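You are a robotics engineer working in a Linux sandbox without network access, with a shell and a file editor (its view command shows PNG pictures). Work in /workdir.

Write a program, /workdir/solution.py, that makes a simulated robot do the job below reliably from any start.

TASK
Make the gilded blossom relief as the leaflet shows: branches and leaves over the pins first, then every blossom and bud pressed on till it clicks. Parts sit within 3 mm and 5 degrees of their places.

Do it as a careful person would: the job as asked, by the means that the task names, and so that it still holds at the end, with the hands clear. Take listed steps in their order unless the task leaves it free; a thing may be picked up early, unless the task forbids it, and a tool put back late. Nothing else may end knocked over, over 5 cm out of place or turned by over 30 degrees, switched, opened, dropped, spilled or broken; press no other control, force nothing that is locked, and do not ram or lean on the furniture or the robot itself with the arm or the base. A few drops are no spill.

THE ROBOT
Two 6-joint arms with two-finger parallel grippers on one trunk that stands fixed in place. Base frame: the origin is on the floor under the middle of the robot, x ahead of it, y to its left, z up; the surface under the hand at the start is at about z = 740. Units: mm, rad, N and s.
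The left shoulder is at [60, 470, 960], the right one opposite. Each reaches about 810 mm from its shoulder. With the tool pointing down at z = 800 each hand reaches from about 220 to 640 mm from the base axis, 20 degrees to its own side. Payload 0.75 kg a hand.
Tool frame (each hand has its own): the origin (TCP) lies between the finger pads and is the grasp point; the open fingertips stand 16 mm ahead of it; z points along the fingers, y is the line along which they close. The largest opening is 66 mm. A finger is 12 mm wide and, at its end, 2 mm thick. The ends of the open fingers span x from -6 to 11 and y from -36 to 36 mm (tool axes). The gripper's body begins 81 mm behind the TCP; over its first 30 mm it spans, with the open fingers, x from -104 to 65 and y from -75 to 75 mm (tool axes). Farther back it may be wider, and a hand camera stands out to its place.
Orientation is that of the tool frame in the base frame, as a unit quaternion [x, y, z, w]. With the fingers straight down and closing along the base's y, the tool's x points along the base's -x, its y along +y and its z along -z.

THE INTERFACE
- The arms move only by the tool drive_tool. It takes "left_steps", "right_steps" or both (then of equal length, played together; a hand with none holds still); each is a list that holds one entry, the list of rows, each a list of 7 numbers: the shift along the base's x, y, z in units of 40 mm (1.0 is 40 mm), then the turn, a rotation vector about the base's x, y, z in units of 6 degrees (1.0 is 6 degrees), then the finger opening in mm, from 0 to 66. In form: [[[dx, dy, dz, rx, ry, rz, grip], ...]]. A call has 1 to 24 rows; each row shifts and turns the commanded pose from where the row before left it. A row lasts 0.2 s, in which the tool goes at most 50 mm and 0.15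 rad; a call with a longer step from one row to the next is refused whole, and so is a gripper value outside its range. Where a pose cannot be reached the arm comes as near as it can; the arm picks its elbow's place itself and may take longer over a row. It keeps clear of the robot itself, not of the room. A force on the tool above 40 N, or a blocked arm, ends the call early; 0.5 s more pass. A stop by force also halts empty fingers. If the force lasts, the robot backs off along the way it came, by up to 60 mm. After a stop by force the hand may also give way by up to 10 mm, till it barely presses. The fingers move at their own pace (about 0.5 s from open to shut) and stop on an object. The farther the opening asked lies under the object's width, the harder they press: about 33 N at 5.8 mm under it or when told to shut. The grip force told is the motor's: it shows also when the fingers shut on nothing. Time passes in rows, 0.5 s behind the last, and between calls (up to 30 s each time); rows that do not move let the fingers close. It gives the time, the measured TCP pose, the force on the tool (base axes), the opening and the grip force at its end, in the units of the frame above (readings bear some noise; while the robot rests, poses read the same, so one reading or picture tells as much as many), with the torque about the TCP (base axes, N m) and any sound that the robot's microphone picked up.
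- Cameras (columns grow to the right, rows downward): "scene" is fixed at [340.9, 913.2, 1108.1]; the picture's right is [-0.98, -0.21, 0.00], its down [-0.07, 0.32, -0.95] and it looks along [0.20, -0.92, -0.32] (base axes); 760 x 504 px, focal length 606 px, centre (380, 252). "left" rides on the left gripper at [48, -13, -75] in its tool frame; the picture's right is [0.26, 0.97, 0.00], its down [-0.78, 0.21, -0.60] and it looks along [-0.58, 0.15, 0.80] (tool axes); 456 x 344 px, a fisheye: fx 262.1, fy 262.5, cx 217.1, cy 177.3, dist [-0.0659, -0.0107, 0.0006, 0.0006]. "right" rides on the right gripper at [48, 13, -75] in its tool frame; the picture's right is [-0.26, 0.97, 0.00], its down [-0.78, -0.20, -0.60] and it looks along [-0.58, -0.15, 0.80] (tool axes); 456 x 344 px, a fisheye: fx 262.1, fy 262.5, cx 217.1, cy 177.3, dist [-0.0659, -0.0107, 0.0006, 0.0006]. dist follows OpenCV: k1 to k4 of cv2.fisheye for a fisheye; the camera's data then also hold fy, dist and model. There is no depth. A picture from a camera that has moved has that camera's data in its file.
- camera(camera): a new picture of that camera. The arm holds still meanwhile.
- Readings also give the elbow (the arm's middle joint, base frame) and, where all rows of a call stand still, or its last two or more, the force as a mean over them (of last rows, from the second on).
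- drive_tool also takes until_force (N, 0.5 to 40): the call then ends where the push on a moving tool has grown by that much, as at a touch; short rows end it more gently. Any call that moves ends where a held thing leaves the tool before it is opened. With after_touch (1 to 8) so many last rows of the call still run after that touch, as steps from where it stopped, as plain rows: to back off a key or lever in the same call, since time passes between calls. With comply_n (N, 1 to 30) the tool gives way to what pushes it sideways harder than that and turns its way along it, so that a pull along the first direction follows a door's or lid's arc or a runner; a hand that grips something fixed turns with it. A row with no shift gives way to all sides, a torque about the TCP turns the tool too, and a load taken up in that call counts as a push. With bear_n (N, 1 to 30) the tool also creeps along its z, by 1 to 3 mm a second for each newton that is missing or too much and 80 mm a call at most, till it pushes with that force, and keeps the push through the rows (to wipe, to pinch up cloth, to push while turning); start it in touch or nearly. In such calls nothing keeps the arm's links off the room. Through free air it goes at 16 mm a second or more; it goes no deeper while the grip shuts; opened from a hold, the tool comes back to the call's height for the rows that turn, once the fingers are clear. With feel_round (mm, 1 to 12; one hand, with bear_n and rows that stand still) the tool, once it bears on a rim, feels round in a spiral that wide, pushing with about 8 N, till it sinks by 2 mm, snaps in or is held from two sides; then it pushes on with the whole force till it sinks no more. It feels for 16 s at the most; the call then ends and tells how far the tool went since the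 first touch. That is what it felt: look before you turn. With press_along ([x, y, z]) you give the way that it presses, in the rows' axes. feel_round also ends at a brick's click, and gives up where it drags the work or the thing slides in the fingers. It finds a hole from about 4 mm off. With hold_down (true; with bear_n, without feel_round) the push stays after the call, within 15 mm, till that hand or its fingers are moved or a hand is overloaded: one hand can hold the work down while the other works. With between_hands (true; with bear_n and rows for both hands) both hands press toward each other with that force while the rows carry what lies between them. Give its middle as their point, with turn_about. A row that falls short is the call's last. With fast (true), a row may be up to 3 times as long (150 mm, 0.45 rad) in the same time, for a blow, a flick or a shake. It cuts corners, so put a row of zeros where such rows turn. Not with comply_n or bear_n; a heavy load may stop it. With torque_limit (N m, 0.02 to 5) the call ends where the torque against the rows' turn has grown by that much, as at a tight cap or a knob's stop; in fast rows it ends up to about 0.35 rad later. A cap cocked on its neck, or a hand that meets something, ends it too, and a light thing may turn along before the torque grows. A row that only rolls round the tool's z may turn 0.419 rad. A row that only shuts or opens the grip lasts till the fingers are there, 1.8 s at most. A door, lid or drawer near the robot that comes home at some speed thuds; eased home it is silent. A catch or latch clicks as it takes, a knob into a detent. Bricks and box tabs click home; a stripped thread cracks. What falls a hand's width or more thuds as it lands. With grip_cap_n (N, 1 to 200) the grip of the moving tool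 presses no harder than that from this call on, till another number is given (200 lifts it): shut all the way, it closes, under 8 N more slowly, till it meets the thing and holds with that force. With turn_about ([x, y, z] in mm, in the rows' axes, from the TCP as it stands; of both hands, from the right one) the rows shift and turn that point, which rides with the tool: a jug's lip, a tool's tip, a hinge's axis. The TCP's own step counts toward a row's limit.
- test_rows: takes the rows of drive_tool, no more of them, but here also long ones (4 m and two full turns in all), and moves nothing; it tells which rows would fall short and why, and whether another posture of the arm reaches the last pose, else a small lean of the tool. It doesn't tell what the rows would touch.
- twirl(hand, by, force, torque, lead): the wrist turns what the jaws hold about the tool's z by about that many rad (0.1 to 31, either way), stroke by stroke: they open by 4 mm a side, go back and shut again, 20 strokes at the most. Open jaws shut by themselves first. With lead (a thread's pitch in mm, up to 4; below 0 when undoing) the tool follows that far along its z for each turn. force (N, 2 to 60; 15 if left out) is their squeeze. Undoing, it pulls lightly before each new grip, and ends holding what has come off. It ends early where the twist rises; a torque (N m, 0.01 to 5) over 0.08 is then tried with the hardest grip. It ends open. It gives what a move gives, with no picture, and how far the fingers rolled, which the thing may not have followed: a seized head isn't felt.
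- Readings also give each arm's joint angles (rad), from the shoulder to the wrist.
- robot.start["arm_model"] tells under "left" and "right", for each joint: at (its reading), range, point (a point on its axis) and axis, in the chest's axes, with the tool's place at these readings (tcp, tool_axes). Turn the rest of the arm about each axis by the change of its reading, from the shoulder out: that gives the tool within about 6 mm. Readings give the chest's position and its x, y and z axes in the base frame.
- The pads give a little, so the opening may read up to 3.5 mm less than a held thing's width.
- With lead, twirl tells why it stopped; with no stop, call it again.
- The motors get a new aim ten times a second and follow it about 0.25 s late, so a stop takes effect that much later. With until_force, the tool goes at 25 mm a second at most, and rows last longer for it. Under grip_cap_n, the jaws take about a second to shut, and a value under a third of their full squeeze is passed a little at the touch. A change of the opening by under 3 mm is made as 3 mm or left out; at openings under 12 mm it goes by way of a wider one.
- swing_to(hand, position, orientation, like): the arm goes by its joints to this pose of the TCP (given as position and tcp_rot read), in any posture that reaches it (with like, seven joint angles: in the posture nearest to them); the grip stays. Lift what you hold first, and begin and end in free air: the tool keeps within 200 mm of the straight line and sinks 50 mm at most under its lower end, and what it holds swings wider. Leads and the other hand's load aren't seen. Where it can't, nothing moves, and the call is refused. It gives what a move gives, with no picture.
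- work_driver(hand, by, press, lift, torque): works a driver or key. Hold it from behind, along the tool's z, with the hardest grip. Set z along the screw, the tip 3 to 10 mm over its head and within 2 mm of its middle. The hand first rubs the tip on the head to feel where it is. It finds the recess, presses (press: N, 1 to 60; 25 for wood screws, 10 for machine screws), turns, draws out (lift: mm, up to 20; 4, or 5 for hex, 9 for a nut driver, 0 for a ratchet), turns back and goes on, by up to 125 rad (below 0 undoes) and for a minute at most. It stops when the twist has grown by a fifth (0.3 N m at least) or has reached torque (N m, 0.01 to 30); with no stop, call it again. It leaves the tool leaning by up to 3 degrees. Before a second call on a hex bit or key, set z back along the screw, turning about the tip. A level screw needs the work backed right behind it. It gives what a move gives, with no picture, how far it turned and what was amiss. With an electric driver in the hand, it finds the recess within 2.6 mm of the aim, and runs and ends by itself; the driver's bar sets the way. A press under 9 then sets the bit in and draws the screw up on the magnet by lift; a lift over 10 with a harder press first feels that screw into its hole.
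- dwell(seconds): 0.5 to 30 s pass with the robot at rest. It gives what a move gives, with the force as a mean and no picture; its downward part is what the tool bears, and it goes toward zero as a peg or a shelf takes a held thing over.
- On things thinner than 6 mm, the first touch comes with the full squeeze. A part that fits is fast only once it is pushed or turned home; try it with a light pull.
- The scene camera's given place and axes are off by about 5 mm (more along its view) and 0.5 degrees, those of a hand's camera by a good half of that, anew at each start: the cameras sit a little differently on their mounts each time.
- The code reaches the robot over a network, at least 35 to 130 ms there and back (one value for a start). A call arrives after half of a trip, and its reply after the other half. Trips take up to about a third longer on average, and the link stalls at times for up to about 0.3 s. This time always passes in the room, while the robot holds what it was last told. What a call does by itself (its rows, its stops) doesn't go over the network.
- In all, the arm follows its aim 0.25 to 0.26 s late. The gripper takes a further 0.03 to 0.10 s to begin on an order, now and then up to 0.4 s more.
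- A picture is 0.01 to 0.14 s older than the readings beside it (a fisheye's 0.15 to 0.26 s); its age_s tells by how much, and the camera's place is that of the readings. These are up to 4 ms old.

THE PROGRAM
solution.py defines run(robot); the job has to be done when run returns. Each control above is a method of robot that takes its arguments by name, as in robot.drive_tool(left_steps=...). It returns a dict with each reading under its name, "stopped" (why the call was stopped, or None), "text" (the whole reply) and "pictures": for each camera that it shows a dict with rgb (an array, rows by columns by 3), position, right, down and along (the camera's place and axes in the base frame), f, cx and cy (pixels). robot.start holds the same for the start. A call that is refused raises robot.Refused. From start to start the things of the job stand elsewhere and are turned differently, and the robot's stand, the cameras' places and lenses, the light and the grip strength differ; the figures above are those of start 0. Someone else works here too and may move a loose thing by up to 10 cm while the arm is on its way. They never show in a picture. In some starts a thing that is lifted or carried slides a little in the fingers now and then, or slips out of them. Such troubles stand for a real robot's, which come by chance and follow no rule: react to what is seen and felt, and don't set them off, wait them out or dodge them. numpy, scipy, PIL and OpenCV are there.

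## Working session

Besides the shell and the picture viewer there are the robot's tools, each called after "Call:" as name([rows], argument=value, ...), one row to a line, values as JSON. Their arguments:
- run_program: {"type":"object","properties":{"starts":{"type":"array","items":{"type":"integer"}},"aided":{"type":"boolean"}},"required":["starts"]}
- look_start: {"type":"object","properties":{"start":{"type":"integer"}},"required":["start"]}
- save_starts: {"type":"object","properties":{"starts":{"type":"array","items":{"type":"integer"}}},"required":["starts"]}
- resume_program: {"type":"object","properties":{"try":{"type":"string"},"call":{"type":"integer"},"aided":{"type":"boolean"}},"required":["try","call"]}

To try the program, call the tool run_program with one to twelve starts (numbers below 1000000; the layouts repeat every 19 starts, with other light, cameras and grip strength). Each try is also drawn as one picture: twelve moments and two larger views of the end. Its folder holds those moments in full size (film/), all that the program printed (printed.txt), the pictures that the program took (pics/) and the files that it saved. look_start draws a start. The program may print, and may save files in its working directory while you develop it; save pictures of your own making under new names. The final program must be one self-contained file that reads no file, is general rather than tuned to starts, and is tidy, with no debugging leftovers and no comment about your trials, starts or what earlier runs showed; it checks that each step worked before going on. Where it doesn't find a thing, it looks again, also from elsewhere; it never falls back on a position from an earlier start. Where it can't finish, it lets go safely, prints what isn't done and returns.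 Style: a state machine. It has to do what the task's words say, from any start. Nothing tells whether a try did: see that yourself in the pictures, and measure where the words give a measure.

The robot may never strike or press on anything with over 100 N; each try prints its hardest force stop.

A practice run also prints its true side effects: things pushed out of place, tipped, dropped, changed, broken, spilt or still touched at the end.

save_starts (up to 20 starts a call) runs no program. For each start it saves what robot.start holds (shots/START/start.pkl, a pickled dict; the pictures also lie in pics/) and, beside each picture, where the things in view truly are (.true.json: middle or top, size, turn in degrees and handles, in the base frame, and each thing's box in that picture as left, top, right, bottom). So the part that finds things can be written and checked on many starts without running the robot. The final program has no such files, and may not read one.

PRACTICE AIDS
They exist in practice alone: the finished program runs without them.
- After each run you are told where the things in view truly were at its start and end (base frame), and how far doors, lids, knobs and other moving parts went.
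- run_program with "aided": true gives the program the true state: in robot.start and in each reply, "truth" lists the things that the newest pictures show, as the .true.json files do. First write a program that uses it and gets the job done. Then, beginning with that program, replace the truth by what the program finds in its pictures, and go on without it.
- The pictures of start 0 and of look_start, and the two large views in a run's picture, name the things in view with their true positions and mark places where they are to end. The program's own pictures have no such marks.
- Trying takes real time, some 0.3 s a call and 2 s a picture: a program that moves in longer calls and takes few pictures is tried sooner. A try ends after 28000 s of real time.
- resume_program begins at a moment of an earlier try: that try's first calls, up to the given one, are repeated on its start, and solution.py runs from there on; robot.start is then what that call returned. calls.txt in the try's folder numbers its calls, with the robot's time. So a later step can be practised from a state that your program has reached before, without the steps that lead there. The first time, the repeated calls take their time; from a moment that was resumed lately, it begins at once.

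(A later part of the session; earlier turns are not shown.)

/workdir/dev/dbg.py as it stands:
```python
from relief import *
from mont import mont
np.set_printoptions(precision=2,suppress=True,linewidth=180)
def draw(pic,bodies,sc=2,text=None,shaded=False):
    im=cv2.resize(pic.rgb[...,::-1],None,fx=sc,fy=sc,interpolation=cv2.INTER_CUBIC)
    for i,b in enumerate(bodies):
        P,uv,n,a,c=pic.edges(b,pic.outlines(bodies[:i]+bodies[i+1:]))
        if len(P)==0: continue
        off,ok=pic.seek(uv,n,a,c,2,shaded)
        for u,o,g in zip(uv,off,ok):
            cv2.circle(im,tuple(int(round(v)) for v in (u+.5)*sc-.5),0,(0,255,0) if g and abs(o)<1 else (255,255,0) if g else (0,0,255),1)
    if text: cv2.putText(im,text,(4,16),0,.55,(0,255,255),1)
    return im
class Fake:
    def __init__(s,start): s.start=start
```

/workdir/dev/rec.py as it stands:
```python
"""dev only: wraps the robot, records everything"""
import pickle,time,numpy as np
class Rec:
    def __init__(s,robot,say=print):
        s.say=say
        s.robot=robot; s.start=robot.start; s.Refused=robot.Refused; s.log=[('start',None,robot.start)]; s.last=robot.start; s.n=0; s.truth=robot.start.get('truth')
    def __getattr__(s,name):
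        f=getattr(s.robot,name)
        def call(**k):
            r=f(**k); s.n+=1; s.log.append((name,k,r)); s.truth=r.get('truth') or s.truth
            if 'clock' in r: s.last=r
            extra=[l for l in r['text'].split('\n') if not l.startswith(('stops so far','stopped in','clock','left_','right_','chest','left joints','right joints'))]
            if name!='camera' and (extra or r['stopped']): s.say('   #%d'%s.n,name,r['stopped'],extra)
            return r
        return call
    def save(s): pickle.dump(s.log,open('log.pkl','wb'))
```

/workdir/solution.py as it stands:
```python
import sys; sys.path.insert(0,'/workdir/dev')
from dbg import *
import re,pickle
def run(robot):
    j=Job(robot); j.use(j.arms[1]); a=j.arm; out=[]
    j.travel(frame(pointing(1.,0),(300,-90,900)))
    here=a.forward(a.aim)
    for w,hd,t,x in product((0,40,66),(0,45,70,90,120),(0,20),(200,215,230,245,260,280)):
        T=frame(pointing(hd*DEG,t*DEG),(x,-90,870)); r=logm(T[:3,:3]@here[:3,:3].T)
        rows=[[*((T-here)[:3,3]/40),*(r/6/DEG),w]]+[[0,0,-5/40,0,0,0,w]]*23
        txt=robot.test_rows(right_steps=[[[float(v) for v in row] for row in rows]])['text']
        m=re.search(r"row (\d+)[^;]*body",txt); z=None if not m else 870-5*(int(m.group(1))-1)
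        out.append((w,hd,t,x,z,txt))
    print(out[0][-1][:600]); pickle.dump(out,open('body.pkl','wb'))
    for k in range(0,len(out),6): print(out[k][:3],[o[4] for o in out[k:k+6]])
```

```bash
cd /workdir/dev; wc -l src/*.py; cat build.py; cat tracer.py
```

```text
   94 src/a_geometry.py
  173 src/b_shapes.py
  189 src/c_vision.py
  184 src/d_arm.py
  234 src/e_scene.py
  258 src/f_plan.py
  466 src/g_job.py
 1598 total
import glob,sys
s=''.join(open(f).read() for f in sorted(glob.glob('/workdir/dev/src/*.py')))
open('/workdir/dev/relief.py','w').write(s)
if len(sys.argv)>1: open('/workdir/solution.py','w').write(s)
"""dev only: logs what the job does"""
import pickle,time,copy,sys,os
from dbg import *
import relief as R
from rec import Rec
STATES='calibrate search plan_pull slide choose pick carry align insert check press_home reopen set_down recover inspect put_back plan_push finish'.split()
f2=lambda v,n=1:'['+' '.join('%.*f'%(n,x) for x in np.ravel(v))+']'
six=lambda P:f2(untwist(P)*[57.3,57.3,57.3,1,1,1])
class T: job=None; rec=None; k=0; fits=[]; nudges=[]; out=None
def log(*a): print(*a,file=T.out,flush=True)
def wrapm(cls,name,after=None,before=None):
    f=getattr(cls,name)
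    def g(s,*a,**k):
        b=before(s,*a,**k) if before else None
        r=f(s,*a,**k)
        if after: after(s,r,b,*a,**k)
        return r
    g.__name__=name; setattr(cls,name,g)
def mark(view,body,shaded=False): view.marks=getattr(view,'marks',[])+[(body,shaded)]
def flush():
    v=getattr(T,'view',None)
    if v is not None:
        m=getattr(v,'marks',[]); cv2.imwrite('v%03d.jpg'%v.k,draw(v.picture,[b for b,_ in m],text='%d %s'%(v.k,v.state),shaded=any(s for _,s in m)),[1,88]); T.view=None
def install():
    def st(name):
        def b(j): T.state=name; e=j.errand; log('%s #%d t%.0f sb%d'%(name.upper(),T.rec.n,T.rec.last['clock'],j.setbacks),*([e.arm.side,e.kind.name,f2(e.part.pose[:3,3],0),'tilt %.0f'%(e.grip.tilt/DEG),'->',e.place or f2(e.spot[:2,3],0)] if name=='pick' else [j.stroke.arm.side,j.stroke.handle,f2(j.stroke.move,0),'from',f2(j.scene.state[24:]*[1,1,1,57.3]),'expect',f2(j.stroke.poses[-1][:2,3]),round(yaw_of(j.stroke.poses[-1])/DEG),'tilt %.0f'%(180-lean_of(j.stroke.tool)/DEG)] if name=='slide' else []))
        wrapm(R.Job,name,before=b)
    for n in STATES+getattr(T,'more',[]):
        if hasattr(R.Job,n): st(n)
    def a(s,v,b,*x): flush(); T.k+=1; v.k=T.k; v.state=T.state; v.call=T.rec.n; T.view=v
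    wrapm(R.Scene,'view',a)
    def a(s,r,b,view,others=(),anywhere=True):
        if r: mark(view,(s.relief(),inv(view.camera)@view.panel))
        if not r or b is None or apart(b,view.panel)>2 or T.state in('calibrate','slide') or T.last.score<.75: log('  v%d panel'%view.k,r,'%.2f %d'%(T.last.score,T.last.agreeing),f2(s.state[24:]*[1,1,1,57.3]),six(inv(b)@view.panel) if r else '',f2(view.arm.errors[:6]/DEG) if T.state=='calibrate' else '')
    wrapm(R.Scene,'find_panel',a,lambda s,*x,**k:setattr(T,'last',Match(None,None)) or s.panel)
    def a(s,r,b,*x,**k): T.last=max(T.last,r,key=lambda m:m.merit)
    wrapm(R.Scene,'fit_panel',a)
    def a(s,r,b,*x,**k): T.m=r
    wrapm(R.Picture,'match',a)
    def a(s,r,b,view,*x,**k):
        for p in r: mark(view,(p.kind.solids,inv(view.camera)@p.pose))
        log('  v%d parts'%view.k,' '.join(p.kind.name[:2] for p in r),'missing',[k.name[:2] for k in T.job.missing()],len(s.parts))
    wrapm(R.Scene,'find_parts',a)
    def a(s,r,b,view,part): mark(view,(part.kind.solids,T.m.pose)); log('  v%d refit'%view.k,r,'%.2f %d'%(T.m.score,T.m.agreeing),six(inv(b)@part.pose))
    wrapm(R.Scene,'refit',a,lambda s,v,p:p.pose)
    def a(s,r,b,view,kind,held):
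        mark(view,(kind.solids,r.pose),True); log('  v%d held %.2f %d w%.1f'%(view.k,r.score,r.agreeing,view.arm.opening),six(inv(view.arm.fingers@held)@r.pose),'sd',f2(np.sqrt(np.diag(r.covariance))*[57,57,57,1,1,1],2))
        T.fits.append(dict(what='held',k=view.k,call=view.call,kind=kind.name,pose=r.pose,fingers=view.arm.fingers,opening=view.arm.opening,panel=inv(view.camera)@s.panel,filled=[p.filled for p in s.places]))
    wrapm(R.Scene,'fit_held',a)
    def a(s,r,b,view,place):
        if view.panel is None: return
        P=inv(view.camera)@view.panel; e=inv(P@place.pose)@T.m.pose; e=frame(rz(-round(yaw_of(e)/place.kind.period)*place.kind.period))@e if 0 else e@frame(rz(-round(yaw_of(e)/place.kind.period)*place.kind.period))
        if T.state!='inspect': mark(view,(place.kind.solids,T.m.pose))
        if T.state!='inspect' or not r: log('  v%d check'%view.k,place,r,'%.2f %d'%(T.m.score,T.m.agreeing),six(e))
        T.fits.append(dict(what='check',k=view.k,call=view.call,kind=place.kind.name,place=s.places.index(place),good=r,pose=T.m.pose,error=e,score=T.m.score,fingers=view.arm.fingers,opening=view.arm.opening,panel=P,filled=[p.filled for p in s.places]))
    wrapm(R.Scene,'check_place',a)
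    def where(j):
        if j.held is None or j.seat is None: return ''
        e=inv(j.panel)@j.arm.tool()@j.held; d=j.panel[:3,:3]@(e[:3,3]-j.seat[:3,3]); d=rz(-j.arm.bearing(j.arm.tool()[:3,3]))@d
        return f2([d[0],d[1],e[2,3]])
    def a(s,r,b,step,point=TIP,free=True,**k):
        T.nudges.append(dict(side=s.side,state=T.state,free=free,step=step,went=apply(s.tool(),point)-b[0],angles=b[1],aim=b[2],angles1=s.angles,aim1=s.aim,point=point,force=s.force,call=T.rec.n))
        if T.state=='insert': T.trail.append(where(T.job)+('' if free else 'F%.0f'%s.force[2]))
        if T.state=='slide' and not free: T.trail.append(f2(s.force,0)+'w%.0f'%s.opening)
    wrapm(R.Arm,'nudge',a,lambda s,step,point=TIP,*x,**k:(apply(s.tool(),point),s.angles,s.aim))
    def a(s,r,b,force,point=TIP):
        if force: T.trail.append('P%d%s%s%s'%(force,where(T.job),f2(s.force,0),'!' if s.clicked else ''))
        elif T.trail: log('   ',*T.trail); T.trail=[]
    wrapm(R.Arm,'press',a)
    wrapm(R.Job,'feel_round',lambda s,r,b,*x:log('    felt',where(s),s.arm.clicked))
    def a(s,r,b,goal,tol,point=TIP,*x):
        if not r: log('    settle failed',f2(s.arm.miss(goal,point)),s.arm.halted,f2(s.arm.force))
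    wrapm(R.Job,'settle',a)
    def a(s,r,b,w):
        if w==0: log('    shut',s.opening)
    wrapm(R.Arm,'set_grip',a)
    T.trail=[]; T.state='start'
def run(robot,setup=None):
    T.out=open('trace.txt','w'); install(); T.rec=Rec(robot,log); T.job=R.Job(T.rec); t=time.time()
    try:
        (setup or R.Job.run)(T.job)
    finally:
        flush(); T.rec.save(); pickle.dump((T.fits,T.nudges),open('fits.pkl','wb')); print('calls',T.rec.n,'views',T.k,'clock',T.rec.last['clock'],'cpu %.0f'%time.process_time(),'wall %.0f'%(time.time()-t))
```

```bash
cd /workdir/dev; cat src/a_geometry.py src/b_shapes.py src/c_vision.py
```

```text
from itertools import islice, product

import cv2
import numpy as np
from scipy.optimize import linear_sum_assignment
from scipy.spatial.transform import Rotation

UP = np.array([0., 0., 1.])
DEG = np.pi / 180


# ---------------------------------------------------------------- geometry

def rx(a):
    return np.array([[1, 0, 0], [0, np.cos(a), -np.sin(a)], [0, np.sin(a), np.cos(a)]])


def ry(a):
    return np.array([[np.cos(a), 0, np.sin(a)], [0, 1, 0], [-np.sin(a), 0, np.cos(a)]])


def rz(a):
    return np.array([[np.cos(a), -np.sin(a), 0], [np.sin(a), np.cos(a), 0], [0, 0, 1]])


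def expm(vector):
    return cv2.Rodrigues(np.asarray(vector, float))[0]


def logm(matrix):
    return Rotation.from_matrix(matrix).as_rotvec()


def frame(rotation=np.eye(3), position=(0, 0, 0)):
    pose = np.eye(4)
    pose[:3, :3], pose[:3, 3] = rotation, position
    return pose


def shift(*position):
    return frame(position=np.ravel(position))


def flat(x, y, z, yaw):
    return frame(rz(yaw), (x, y, z))


def inv(pose):
    return frame(pose[:3, :3].T, -pose[:3, :3].T @ pose[:3, 3])


def apply(pose, points):
    return np.asarray(points) @ pose[:3, :3].T + pose[:3, 3]


def twist(six):
    """The pose for a rotation vector followed by a shift."""
    return frame(expm(six[:3]), six[3:])


def untwist(pose):
    return np.r_[logm(pose[:3, :3]), pose[:3, 3]]


def yaw_of(pose):
    return np.arctan2(pose[1, 0] - pose[0, 1], pose[0, 0] + pose[1, 1])


def lean_of(pose):
    return np.arccos(np.clip(pose[2, 2], -1, 1))


def wrap(angle, period=2 * np.pi):
    return (angle + period / 2) % period - period / 2


def norm(vector):
    return np.linalg.norm(vector, axis=-1)


def apart(a, b):
    """The level distance between two poses."""
    return norm(a[:2, 3] - b[:2, 3])


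def spread(*sigmas):
    return np.diag(np.square(np.hstack(sigmas)))


def pointing(heading, tilt):
    """A tool that points down, leans out towards the heading and closes across it."""
    return rz(heading) @ ry(np.pi - tilt)


# ---------------------------------------------------------------- what the things look like

COLOURS = {'table': (160, 150, 135), 'gold': (195, 140, 45), 'pin': (38, 27, 17), 'wood': (80, 52, 36),
           'pink': (215, 112, 118), 'ruby': (135, 42, 48), 'white': (240, 220, 190), 'amber': (205, 145, 42),
           'green': (120, 160, 75), 'red': (160, 38, 30), 'finger': (35, 30, 25)}
MATERIAL = {name: number for number, name in enumerate(COLOURS)}
CIRCLE = np.stack([np.cos(np.arange(32) * np.pi / 16), np.sin(np.arange(32) * np.pi / 16)], 1)


class Hull:
    """A convex solid given by its corners. It is drawn as if it were `front` mm nearer."""

    def __init__(self, colour, corners, front=0):
        self.colour, self.front = colour, front
        self.corners = np.asarray(corners, float)
        self.middle = self.corners.mean(0)
        self.radius = norm(self.corners - self.middle).max()

    def placed(self, pose):
        return Hull(self.colour, apply(pose, self.corners), self.front)

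    def rim(self, eye):
        rays = self.corners - eye
        rays /= norm(rays)[:, None]
        axis = rays.mean(0) / norm(rays.mean(0))
        if (rays @ axis).min() < .05:
            axis = -UP
        side = np.cross(axis, [.6, .8, .013])
        seen = np.stack([rays @ side, rays @ np.cross(axis, side)], 1) / np.maximum(rays @ axis, 1e-3)[:, None]
        return self.corners[cv2.convexHull(seen.astype(np.float32) * 1000, returnPoints=False)[:, 0]]


class Ellipsoid:
    def __init__(self, colour, middle, axes, front=0):
        self.colour, self.front = colour, front
        self.middle, self.axes = np.asarray(middle, float), np.asarray(axes, float)
        self.radius = norm(self.axes.T).max()

    def placed(self, pose):
        return Ellipsoid(self.colour, apply(pose, self.middle), pose[:3, :3] @ self.axes, self.front)

    def rim(self, eye):
        c = np.linalg.solve(self.axes, eye - self.middle)
        a = np.cross(c, [.6, .8, .013])
        b = np.cross(c, a)
        circle = CIRCLE @ np.array([a / norm(a), b / norm(b)]) * np.sqrt(max(1 - 1 / (c @ c), 1e-6))
        return (c / (c @ c) + circle) @ self.axes.T + self.middle


def lathe(colour, x, y, profile, front=0):
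    """A round solid from pairs of radius and height."""
    return Hull(colour, [(x + r * c, y + r * s, z) for r, z in profile for c, s in CIRCLE], front)


def ring(colour, x, y, radius):
    return [lathe(colour, x, y, [(radius, 0), (radius, 8.7)]), lathe('pin', x, y, [(4.2, 8.7), (4.2, 8.72)], 12)]


def petals(colour, count, out, height, rise, sizes):
    turns = [rz(2 * np.pi * k / count) for k in range(count)]
    return [Ellipsoid(colour, turn @ [out, 0, height], turn @ ry(-rise) @ np.diag(sizes)) for turn in turns]


FINGER_TIP = np.array([(x, y, 16.9) for x in (-1.1, 8.9) for y in (-.1, 1.85)])
FINGER_WAIST = np.array([(x, y, -35) for x in (-19.8, 19.2) for y in (5.05, 24.5)])
FINGER_ROOT = np.array([(x, y, z) for x in (-21, 21)
                        for y, z in ((4.6, -30), (23, -30), (33, -35), (37, -44), (37, -64), (7, -64))])


def finger_solids(opening):
    """Both fingers' wedges, then their roots, in the tool's axes."""
    return [Hull('finger', (corners + [0, opening / 2, 0]) * [1, side, 1])
            for corners in (np.vstack([FINGER_TIP, FINGER_WAIST]), FINGER_ROOT) for side in (1, -1)]


class Kind:
    """A sort of thing. Its origin is on its underside; `discs` (x, y, radius, top) cover it."""

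    def __init__(self, name, colour, solids, folds, level, discs, holes=((0, 0),)):
        self.name, self.colour, self.solids, self.level = name, colour, solids, level
        self.period = 2 * np.pi / folds
        self.turns = [frame(rz(yaw)) for yaw in np.linspace(0, 2 * np.pi, min(folds, 24), False)]
        self.discs, self.holes = np.array(discs, float), np.array(holes, float)
        self.radius = (norm(self.discs[:, :2]) + self.discs[:, 2]).max()
        self.cell = 5. if self.radius > 150 else 2. if self.radius > 40 else 1.25
        self.yaws = np.linspace(0, self.period, int(np.ceil(self.period * self.radius / self.cell / 2.5)), False)
        self.stencils = [self.stencil(yaw) for yaw in self.yaws]

    def stencil(self, yaw):
        """Weights for a view from above: positive on the kind's own colour, negative round it."""
        half = int(self.radius / self.cell) + 5
        inside = np.zeros((2 * half + 1,) * 2, np.uint8)
        for solid in self.solids:
            if solid.colour == self.colour:
                rim = (solid.rim(UP * 1e4) @ rz(yaw).T)[:, :2] / self.cell + half
                cv2.fillPoly(inside, [np.round((rim - (rim - rim.mean(0)) * .04) * 16).astype(np.int32)], 1, shift=4)
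        halo = cv2.dilate(inside, cv2.getStructuringElement(cv2.MORPH_ELLIPSE, (9, 9))) - inside
        return (inside / inside.sum() - halo / halo.sum()).astype(np.float32)


def blossom(name, colour, heart, out, height, sizes, dome):
    solids = petals(colour, 5, out, height, .2, sizes)
    solids += [Ellipsoid(heart, (0, 0, dome), np.diag([4.6, 4.6, 3.2]), 10),
               lathe('pin', 0, 0, [(7.5, 0), (7.5, 8)], -10)]
    return Kind(name, colour, solids, 5, height, [(0, 0, out + sizes[0], 14.5)])


def branch(name, holes, *limbs):
    """Limbs are chains of (u, v, width, height) in the panel's axes; the origin lies between the holes."""
    middle = np.mean(holes, 0)
    holes = holes - middle
    section = [(-1, 0), (1, 0)] + [(np.cos(a), .5 + .5 * np.sin(a)) for a in np.linspace(0, np.pi, 11)]
    solids, discs, spans = [], [(x, y, 9, 9) for x, y in holes], []
    for limb in limbs:
        knots = np.array(limb, float) - [*middle, 0, 0]
        for a, b in zip(knots, knots[1:]):
            length = norm((b - a)[:2])
            step = (b - a) / length
            a, b = [end + sign * 6 * step * (norm(holes - end[:2]).min() < 1) for end, sign in ((a, 1), (b, -1))]
            across = np.array([-step[1], step[0]])
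            solids.append(Hull('wood', [(*(k[:2] + across * s * k[2] / 2), z * k[3])
                                        for k in (a, b) for s, z in section]))
            discs += [(x, y, w / 2 + .5, h) for x, y, w, h in np.linspace(a, b, int(length / 5) + 1)]
            spans.append((a, b))
    for x, y in holes:
        solids += ring('wood', x, y, 8.9)
    kind = Kind(name, 'wood', solids, 1, 5, discs, holes)
    kind.spans, kind.middle = spans, middle
    return kind


WHITE = blossom('white blossom', 'white', 'amber', 10.59, 10.9, (7.1, 6.66, 1.7), 11.3)
PINK = blossom('pink blossom', 'pink', 'ruby', 9.3, 11.2, (5.74, 5.54, 1.66), 11.8)
BUD = Kind('bud', 'red', [lathe('red', 0, 0, [(7.6, 0), (7.6, 11)]),
                          Ellipsoid('red', (0, 0, 10), np.diag([8.02, 8.02, 9.1]))], 360, 10, [(0, 0, 8, 19)])
LEAF = Kind('leaf rosette', 'green', petals('green', 6, 12.87, 5.3, .08, (6.43, 4.47, 2.3)) + ring('green', 0, 0, 8.38),
            6, 5.5, [(0, 0, 19.3, 9)])
BRANCHES = [
    branch('thick branch', [(-105, -70), (-45, -35)],
           [(-141.8, -99.9, 15.4, 9.3), (-105, -70, 14.6, 9.1), (-73.1, -57.9, 14.1, 9.4), (-45, -35, 13.3, 9.4),
            (-18.2, -19.9, 13, 9)]),
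    branch('long branch', [(20, 8), (75, 50)],
           [(-6.3, -12.2, 12.9, 8.9), (20, 8, 12.1, 8.8), (44.6, 34.2, 11, 9.2), (75, 50, 10.5, 8.6),
            (105.8, 64.2, 9.2, 9), (133.2, 92.4, 8.1, 8.8)],
           [(44.6, 33.6, 7.8, 6.2), (42.1, 56, 5.9, 6.2), (34.3, 75.5, 4.2, 6.2)],
           [(108, 63.7, 7.5, 6.2), (135.9, 56.2, 4.5, 6.2)]),
    branch('forked branch', [(-88, -5), (-75, 55)],
           [(-77.9, -44.1, 12.6, 8.9), (-88, -5, 11.8, 8.6), (-87.8, 26.1, 10.3, 9.2), (-75, 55, 9.4, 8.9),
            (-62, 96.2, 8.1, 9)],
           [(-86.9, 26.1, 7.3, 6.2), (-60, 30.2, 6, 6.2), (-40, 45.8, 4.3, 6.2)],
           [(-88.7, 26, 7.4, 6.2), (-102.1, 26.1, 5.9, 6.2), (-116.1, 32.1, 4, 6.2)]),
    branch('bent branch', [(25, -55), (90, -50)],
           [(-14.3, -35.8, 12.9, 8.7), (25, -55, 12, 8.6), (58.2, -46.9, 10.8, 9.1), (90, -50, 9.5, 8.6),
            (136.1, -29.8, 8.7, 8.7)],
           [(58.8, -45.4, 7.5, 6.2), (72.1, -20.9, 4.3, 6.2)])]
CLICKING = [BUD, PINK, WHITE]
KINDS = BRANCHES + [LEAF] + CLICKING

# The leaflet's design, in the panel's axes: u along its long side, v up the picture.
LEAF_PINS = [(-20, 60), (85, 0), (-40, -87)]
PINK_PINS = [(-125, 36), (-88, -5), (20, 8), (30, 85), (90, -50)]
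WHITE_PINS = [(-105, -70), (-75, 55), (-45, -35), (25, -55), (75, 50)]
PINS = np.array(LEAF_PINS + PINK_PINS + WHITE_PINS, float)
HALF_PANEL = np.array([149.3, 109.1])
FACE, SHOULDER, PIN_TOP = 20., 28.7, 36.
PIN_TIP = [(2.44, 28.5)] + [(2.44 * np.cos(a), 32.7 + 3.3 * np.sin(a)) for a in np.linspace(0, 1.45, 5)]
PANEL = Kind('panel', 'gold',
             [Hull('gold', [(*(HALF_PANEL * (u, v)), z) for u in (-1, 1) for v in (-1, 1) for z in (0, FACE)], -1e6)]
             + [lathe('pin', u, v, [(3.65, FACE), (3.65, 28.5)], -3) for u, v in PINS]
             + [lathe('pin', u, v, PIN_TIP) for u, v in PINS],
             2, FACE, [(0, 0, norm(HALF_PANEL), 0)] + [(u, v, 3.7, PIN_TOP) for u, v in PINS])


# ---------------------------------------------------------------- pictures

def shades(rgb):
    """Brightness and two colour differences, all logarithmic."""
    log = np.log(np.asarray(rgb, np.float32) + 12)
    return np.stack([.2 * log.sum(-1), log[..., 0] - log[..., 1], .7 * (log[..., 1] - log[..., 2])], -1)


SHADES = shades(list(COLOURS.values()))


def sample(image, pixels):
    return cv2.remap(image, pixels.astype(np.float32), None, cv2.INTER_LINEAR, borderMode=cv2.BORDER_REPLICATE)


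class Match:
    """A model laid on a picture: its pose in the camera's axes, how sure that is, and how well the edges agree."""

    def __init__(self, pose, covariance, agreeing=0, visible=0):
        self.pose, self.covariance, self.agreeing = pose, covariance, agreeing
        self.score = agreeing / (visible + 4)
        self.merit = agreeing * self.score


class Picture:
    """A picture of a hand's fisheye camera. Bodies are pairs of solids and a pose in the camera's axes."""

    def __init__(self, data):
        self.rgb = np.asarray(data['rgb'])
        self.size = np.array(self.rgb.shape[1::-1])
        u, _, vt = np.linalg.svd(np.array([data['right'], data['down'], data['along']], float).T)
        self.told = frame(u @ vt, data['position'])
        self.focal = np.array([data['f'], data['fy']])
        self.centre = np.array([data['cx'], data['cy']])
        self.lens = np.r_[data['dist'][::-1], 1]
        self.shades = shades(self.rgb)
        self.light = (self.rgb.astype(np.float32) / 255) ** 2.2 * 255
        self.hidden = np.zeros(self.size[::-1] * 2, bool)

    def project(self, points):
        off = np.maximum(np.hypot(points[..., 0], points[..., 1]), 1e-9)
        angle = np.minimum(np.arctan2(off, points[..., 2]), 1.6)
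        return points[..., :2] * (angle * np.polyval(self.lens, angle ** 2) / off)[..., None] * self.focal + self.centre

    def shows(self, pixels):
        inside = ((pixels > 4) & (pixels < self.size - 5)).all(-1) & (norm(pixels - self.size / 2) < 236)
        return inside & ~self.lookup(self.hidden, pixels)

    def lookup(self, fine, pixels):
        """Reads an image of twice the picture's resolution."""
        at = np.clip(np.round(pixels * 2 + .5).astype(int), 0, self.size * 2 - 1)
        return fine[at[..., 1], at[..., 0]]

    def outlines(self, bodies, own=False):
        """For each solid in front of the camera: its distance, `own`, its material, its rim and the rim's pixels."""
        found = []
        for solids, pose in bodies:
            eye = inv(pose)[:3, 3]
            for solid in solids:
                middle = apply(pose, solid.middle)
                if middle[2] + solid.radius < .5 * norm(middle):
                    continue
                rim = solid.rim(eye)
                rim = np.vstack([rim, rim[:1]])
                rays = (rim - eye) / norm(rim - eye)[:, None]
                way = np.r_[0, np.cumsum(norm(np.diff(rays, axis=0)) + 1e-9)] * self.focal[0]
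                steps = np.linspace(0, way[-1], max(12, int(way[-1] / (5 if solid.radius > 100 else 1.6))), False)
                rim = np.stack([np.interp(steps, way, column) for column in rim.T], 1)
                found.append((norm(middle) - solid.front, own, MATERIAL[solid.colour], rim,
                              self.project(apply(pose, rim))))
        return found

    def paint(self, outlines):
        """An image of the outlines' numbers, from 1 on."""
        numbers = np.zeros(self.hidden.shape, np.uint16)
        for number, outline in enumerate(outlines):
            cv2.fillPoly(numbers, [np.round((outline[4] * 2 + .5) * 16).astype(np.int32)], number + 1, shift=4)
        return numbers

    def hide(self, body, margin):
        disc = cv2.getStructuringElement(cv2.MORPH_ELLIPSE, (4 * margin + 1,) * 2)
        self.hidden |= cv2.dilate(self.paint(self.outlines([body])), disc) > 0

    def edges(self, body, others):
        """A body's visible edge points among other outlines, their pixels and normals, and both sides' materials."""
        found = sorted(self.outlines([body], True) + others, key=lambda outline: -outline[0])
        numbers = self.paint(found)
        materials = np.array([MATERIAL['table']] + [outline[2] for outline in found])
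        parts = [(np.zeros((0, 3)), np.zeros((0, 2)), np.zeros((0, 2)), np.zeros(0, int))]
        for number, (_, own, _, rim, pixels) in enumerate(found):
            if own:
                normals = (np.roll(pixels, -1, 0) - np.roll(pixels, 1, 0))[:, ::-1] * (1, -1)
                normals *= np.sign((normals * (pixels - pixels.mean(0))).sum()) / (norm(normals)[:, None] + 1e-9)
                parts.append((rim, pixels, normals, np.full(len(rim), number + 1)))
        points, pixels, normals, own = map(np.concatenate, zip(*parts))
        deep, within, beyond, far = (self.lookup(numbers, pixels + off * normals) for off in (-2.2, -1, 1.2, 2.6))
        inner, outer = materials[own], materials[beyond]
        keep = ((materials[deep] == inner) & (materials[within] == inner) & (beyond < own) & (outer != inner)
                & (materials[far] == outer) & self.shows(pixels)
                & ((inner != MATERIAL['finger']) | (points[:, 2] > -22)))
        return points[keep], pixels[keep], normals[keep], inner[keep], outer[keep]

    def seek(self, pixels, normals, inner, outer, reach, shaded=False):
        """How far along its normal each edge really lies, and whether it was found.

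        In the fingers' shade the materials don't tell an edge's contrast, so it is measured."""
        steps = np.arange(-reach - 3, reach + 3.01, .5)
        lines = pixels[:, None] + steps[None, :, None] * normals[:, None]
        seen = sample(self.shades, lines)
        contrast = seen[:, :4].mean(1) - seen[:, -4:].mean(1) if shaded else SHADES[inner] - SHADES[outer]
        contrast /= np.maximum((contrast ** 2).sum(1), .05)[:, None]
        level = np.einsum('ijk,ik->ij', seen, contrast)
        count, rows = len(steps) - 12, np.arange(len(pixels))
        fall = sum(level[:, 6 - k:6 - k + count] - level[:, 6 + k:6 + k + count] for k in (1, 2, 3, 4)) / 3.2
        best = (np.minimum(fall, .8 + .2 * fall) * np.exp(-.5 * (steps[6:-6] / (1.1 * reach)) ** 2)).argmax(1)
        light = sample(self.light, lines)[rows[:, None], best[:, None] + np.arange(13)]
        outside = light[:, 10:12].mean(1)
        change = light[:, 1:3].mean(1) - outside
        # Leaving out the background's own colour keeps its shadows from shifting the edge.
        alike = outside * ((change * outside).sum(1) / ((outside ** 2).sum(1) + 1e-6))[:, None]
        axis = change if shaded else change - .9 * alike
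        share = np.einsum('ijk,ik->ij', light, axis / ((change * axis).sum(1) + 1e-4)[:, None])
        slope = np.maximum(-np.diff(share), 0)[:, 1:-1] ** 2
        off = steps[6 + best] + slope @ (np.arange(10) - 4.5) * .5 / (slope.sum(1) + 1e-6)
        return off, (fall[rows, best] > .3) & (best > 0) & (best < count - 1)

    def match(self, solids, guess, covariance, others=(), widest=6, shaded=False):
        """Moves a model from the guessed pose, within the given doubt, till its edges lie on the picture's."""
        prior, x, others = np.linalg.inv(covariance), np.zeros(6), self.outlines(others)
        for reach in [reach for reach in (24, 16, 10, 6, 4, 2, 2) if reach <= widest]:
            points, pixels, normals, inner, outer = self.edges((solids, guess @ twist(x)), others)
            if len(points) < 8:
                return Match(guess, covariance)
            off, found = self.seek(pixels, normals, inner, outer, reach, shaded)
            aims = (pixels * normals).sum(1) + off

            def miss(six):
                return (self.project(apply(guess @ twist(six), points)) * normals).sum(1) - aims

            for _ in range(3):
                misses = miss(x)
                slopes = np.stack([miss(x + step) - misses for step in np.eye(6) * 1e-4], 1) / 1e-4
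                weights = found / (1 + (misses / (.4 * reach)) ** 2) ** 2 / (.3 * reach) ** 2
                information = slopes.T @ (slopes * weights[:, None]) + prior
                x = x - np.linalg.solve(information, slopes.T @ (weights * misses) + prior @ x)
        agreeing = (found & (abs(miss(x)) < 1)).sum()
        return Match(guess @ twist(x), np.linalg.inv(information), agreeing, len(points))

    def candidates(self, kind, camera, floor, middle, half, count):
        """Rough poses for a kind on a level floor, from its colour in a square view from above."""
        ticks = np.arange(-half - kind.radius, half + kind.radius, kind.cell)
        grid = np.stack([*np.meshgrid(ticks + middle[0], ticks + middle[1]),
                         np.full((len(ticks),) * 2, floor + kind.level)], -1)
        pixels = self.project(apply(inv(camera), grid))
        seen = self.shows(pixels)
        if seen.sum() < 50:
            return []
        view = sample(self.shades, pixels)
        bright = np.where(seen, view[..., 0], np.median(view[seen][:, 0]))
        ground = cv2.medianBlur((bright * 70).astype(np.uint8), int(32 / kind.cell) * 2 + 1) / np.float32(70)
        share = colour_share(kind.colour, bright - ground, view[..., 1], view[..., 2] / .7)
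        share = np.pad(np.where(seen, share, .4).astype(np.float32), len(kind.stencils[0]) // 2, 'edge')
        scores = np.array([cv2.matchTemplate(share, stencil, cv2.TM_CCORR) for stencil in kind.stencils])
        best, poses = scores.max(0), []
        while len(poses) < count and best.max() > .2:
            row, column = np.unravel_index(best.argmax(), best.shape)
            poses.append(flat(*grid[row, column, :2], floor, kind.yaws[scores[:, row, column].argmax()]))
            best[norm(grid - grid[row, column]) < 25] = 0
        return poses


def colour_share(colour, bright, red, yellow):
    """0 to 1: how well a pixel suits a colour, from its brightness over the ground and its two tints."""
    def over(value, limit, width=.1):
        return np.clip((value - limit) / width + .5, 0, 1)

    if colour == 'gold':
        return over(yellow, .6, .2) * over(red, .05) * over(bright, -.5)
    if colour == 'green':
        return over(-red, .07)
    if colour == 'red':
        return over(red, .8, .2)
    if colour == 'pink':
        return over(red, .3) * over(-yellow, -.15) * over(-red, -1., .2)
    if colour == 'white':
        return over(bright, .08, .08) * over(-red, -.27) * over(red, -.08) * over(-yellow, -.55, .2)
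    return over(-bright, .22, .16) * over(red, .14) * over(-red, -.7) * over(-yellow, -.65, .2) * over(yellow, .02)
```

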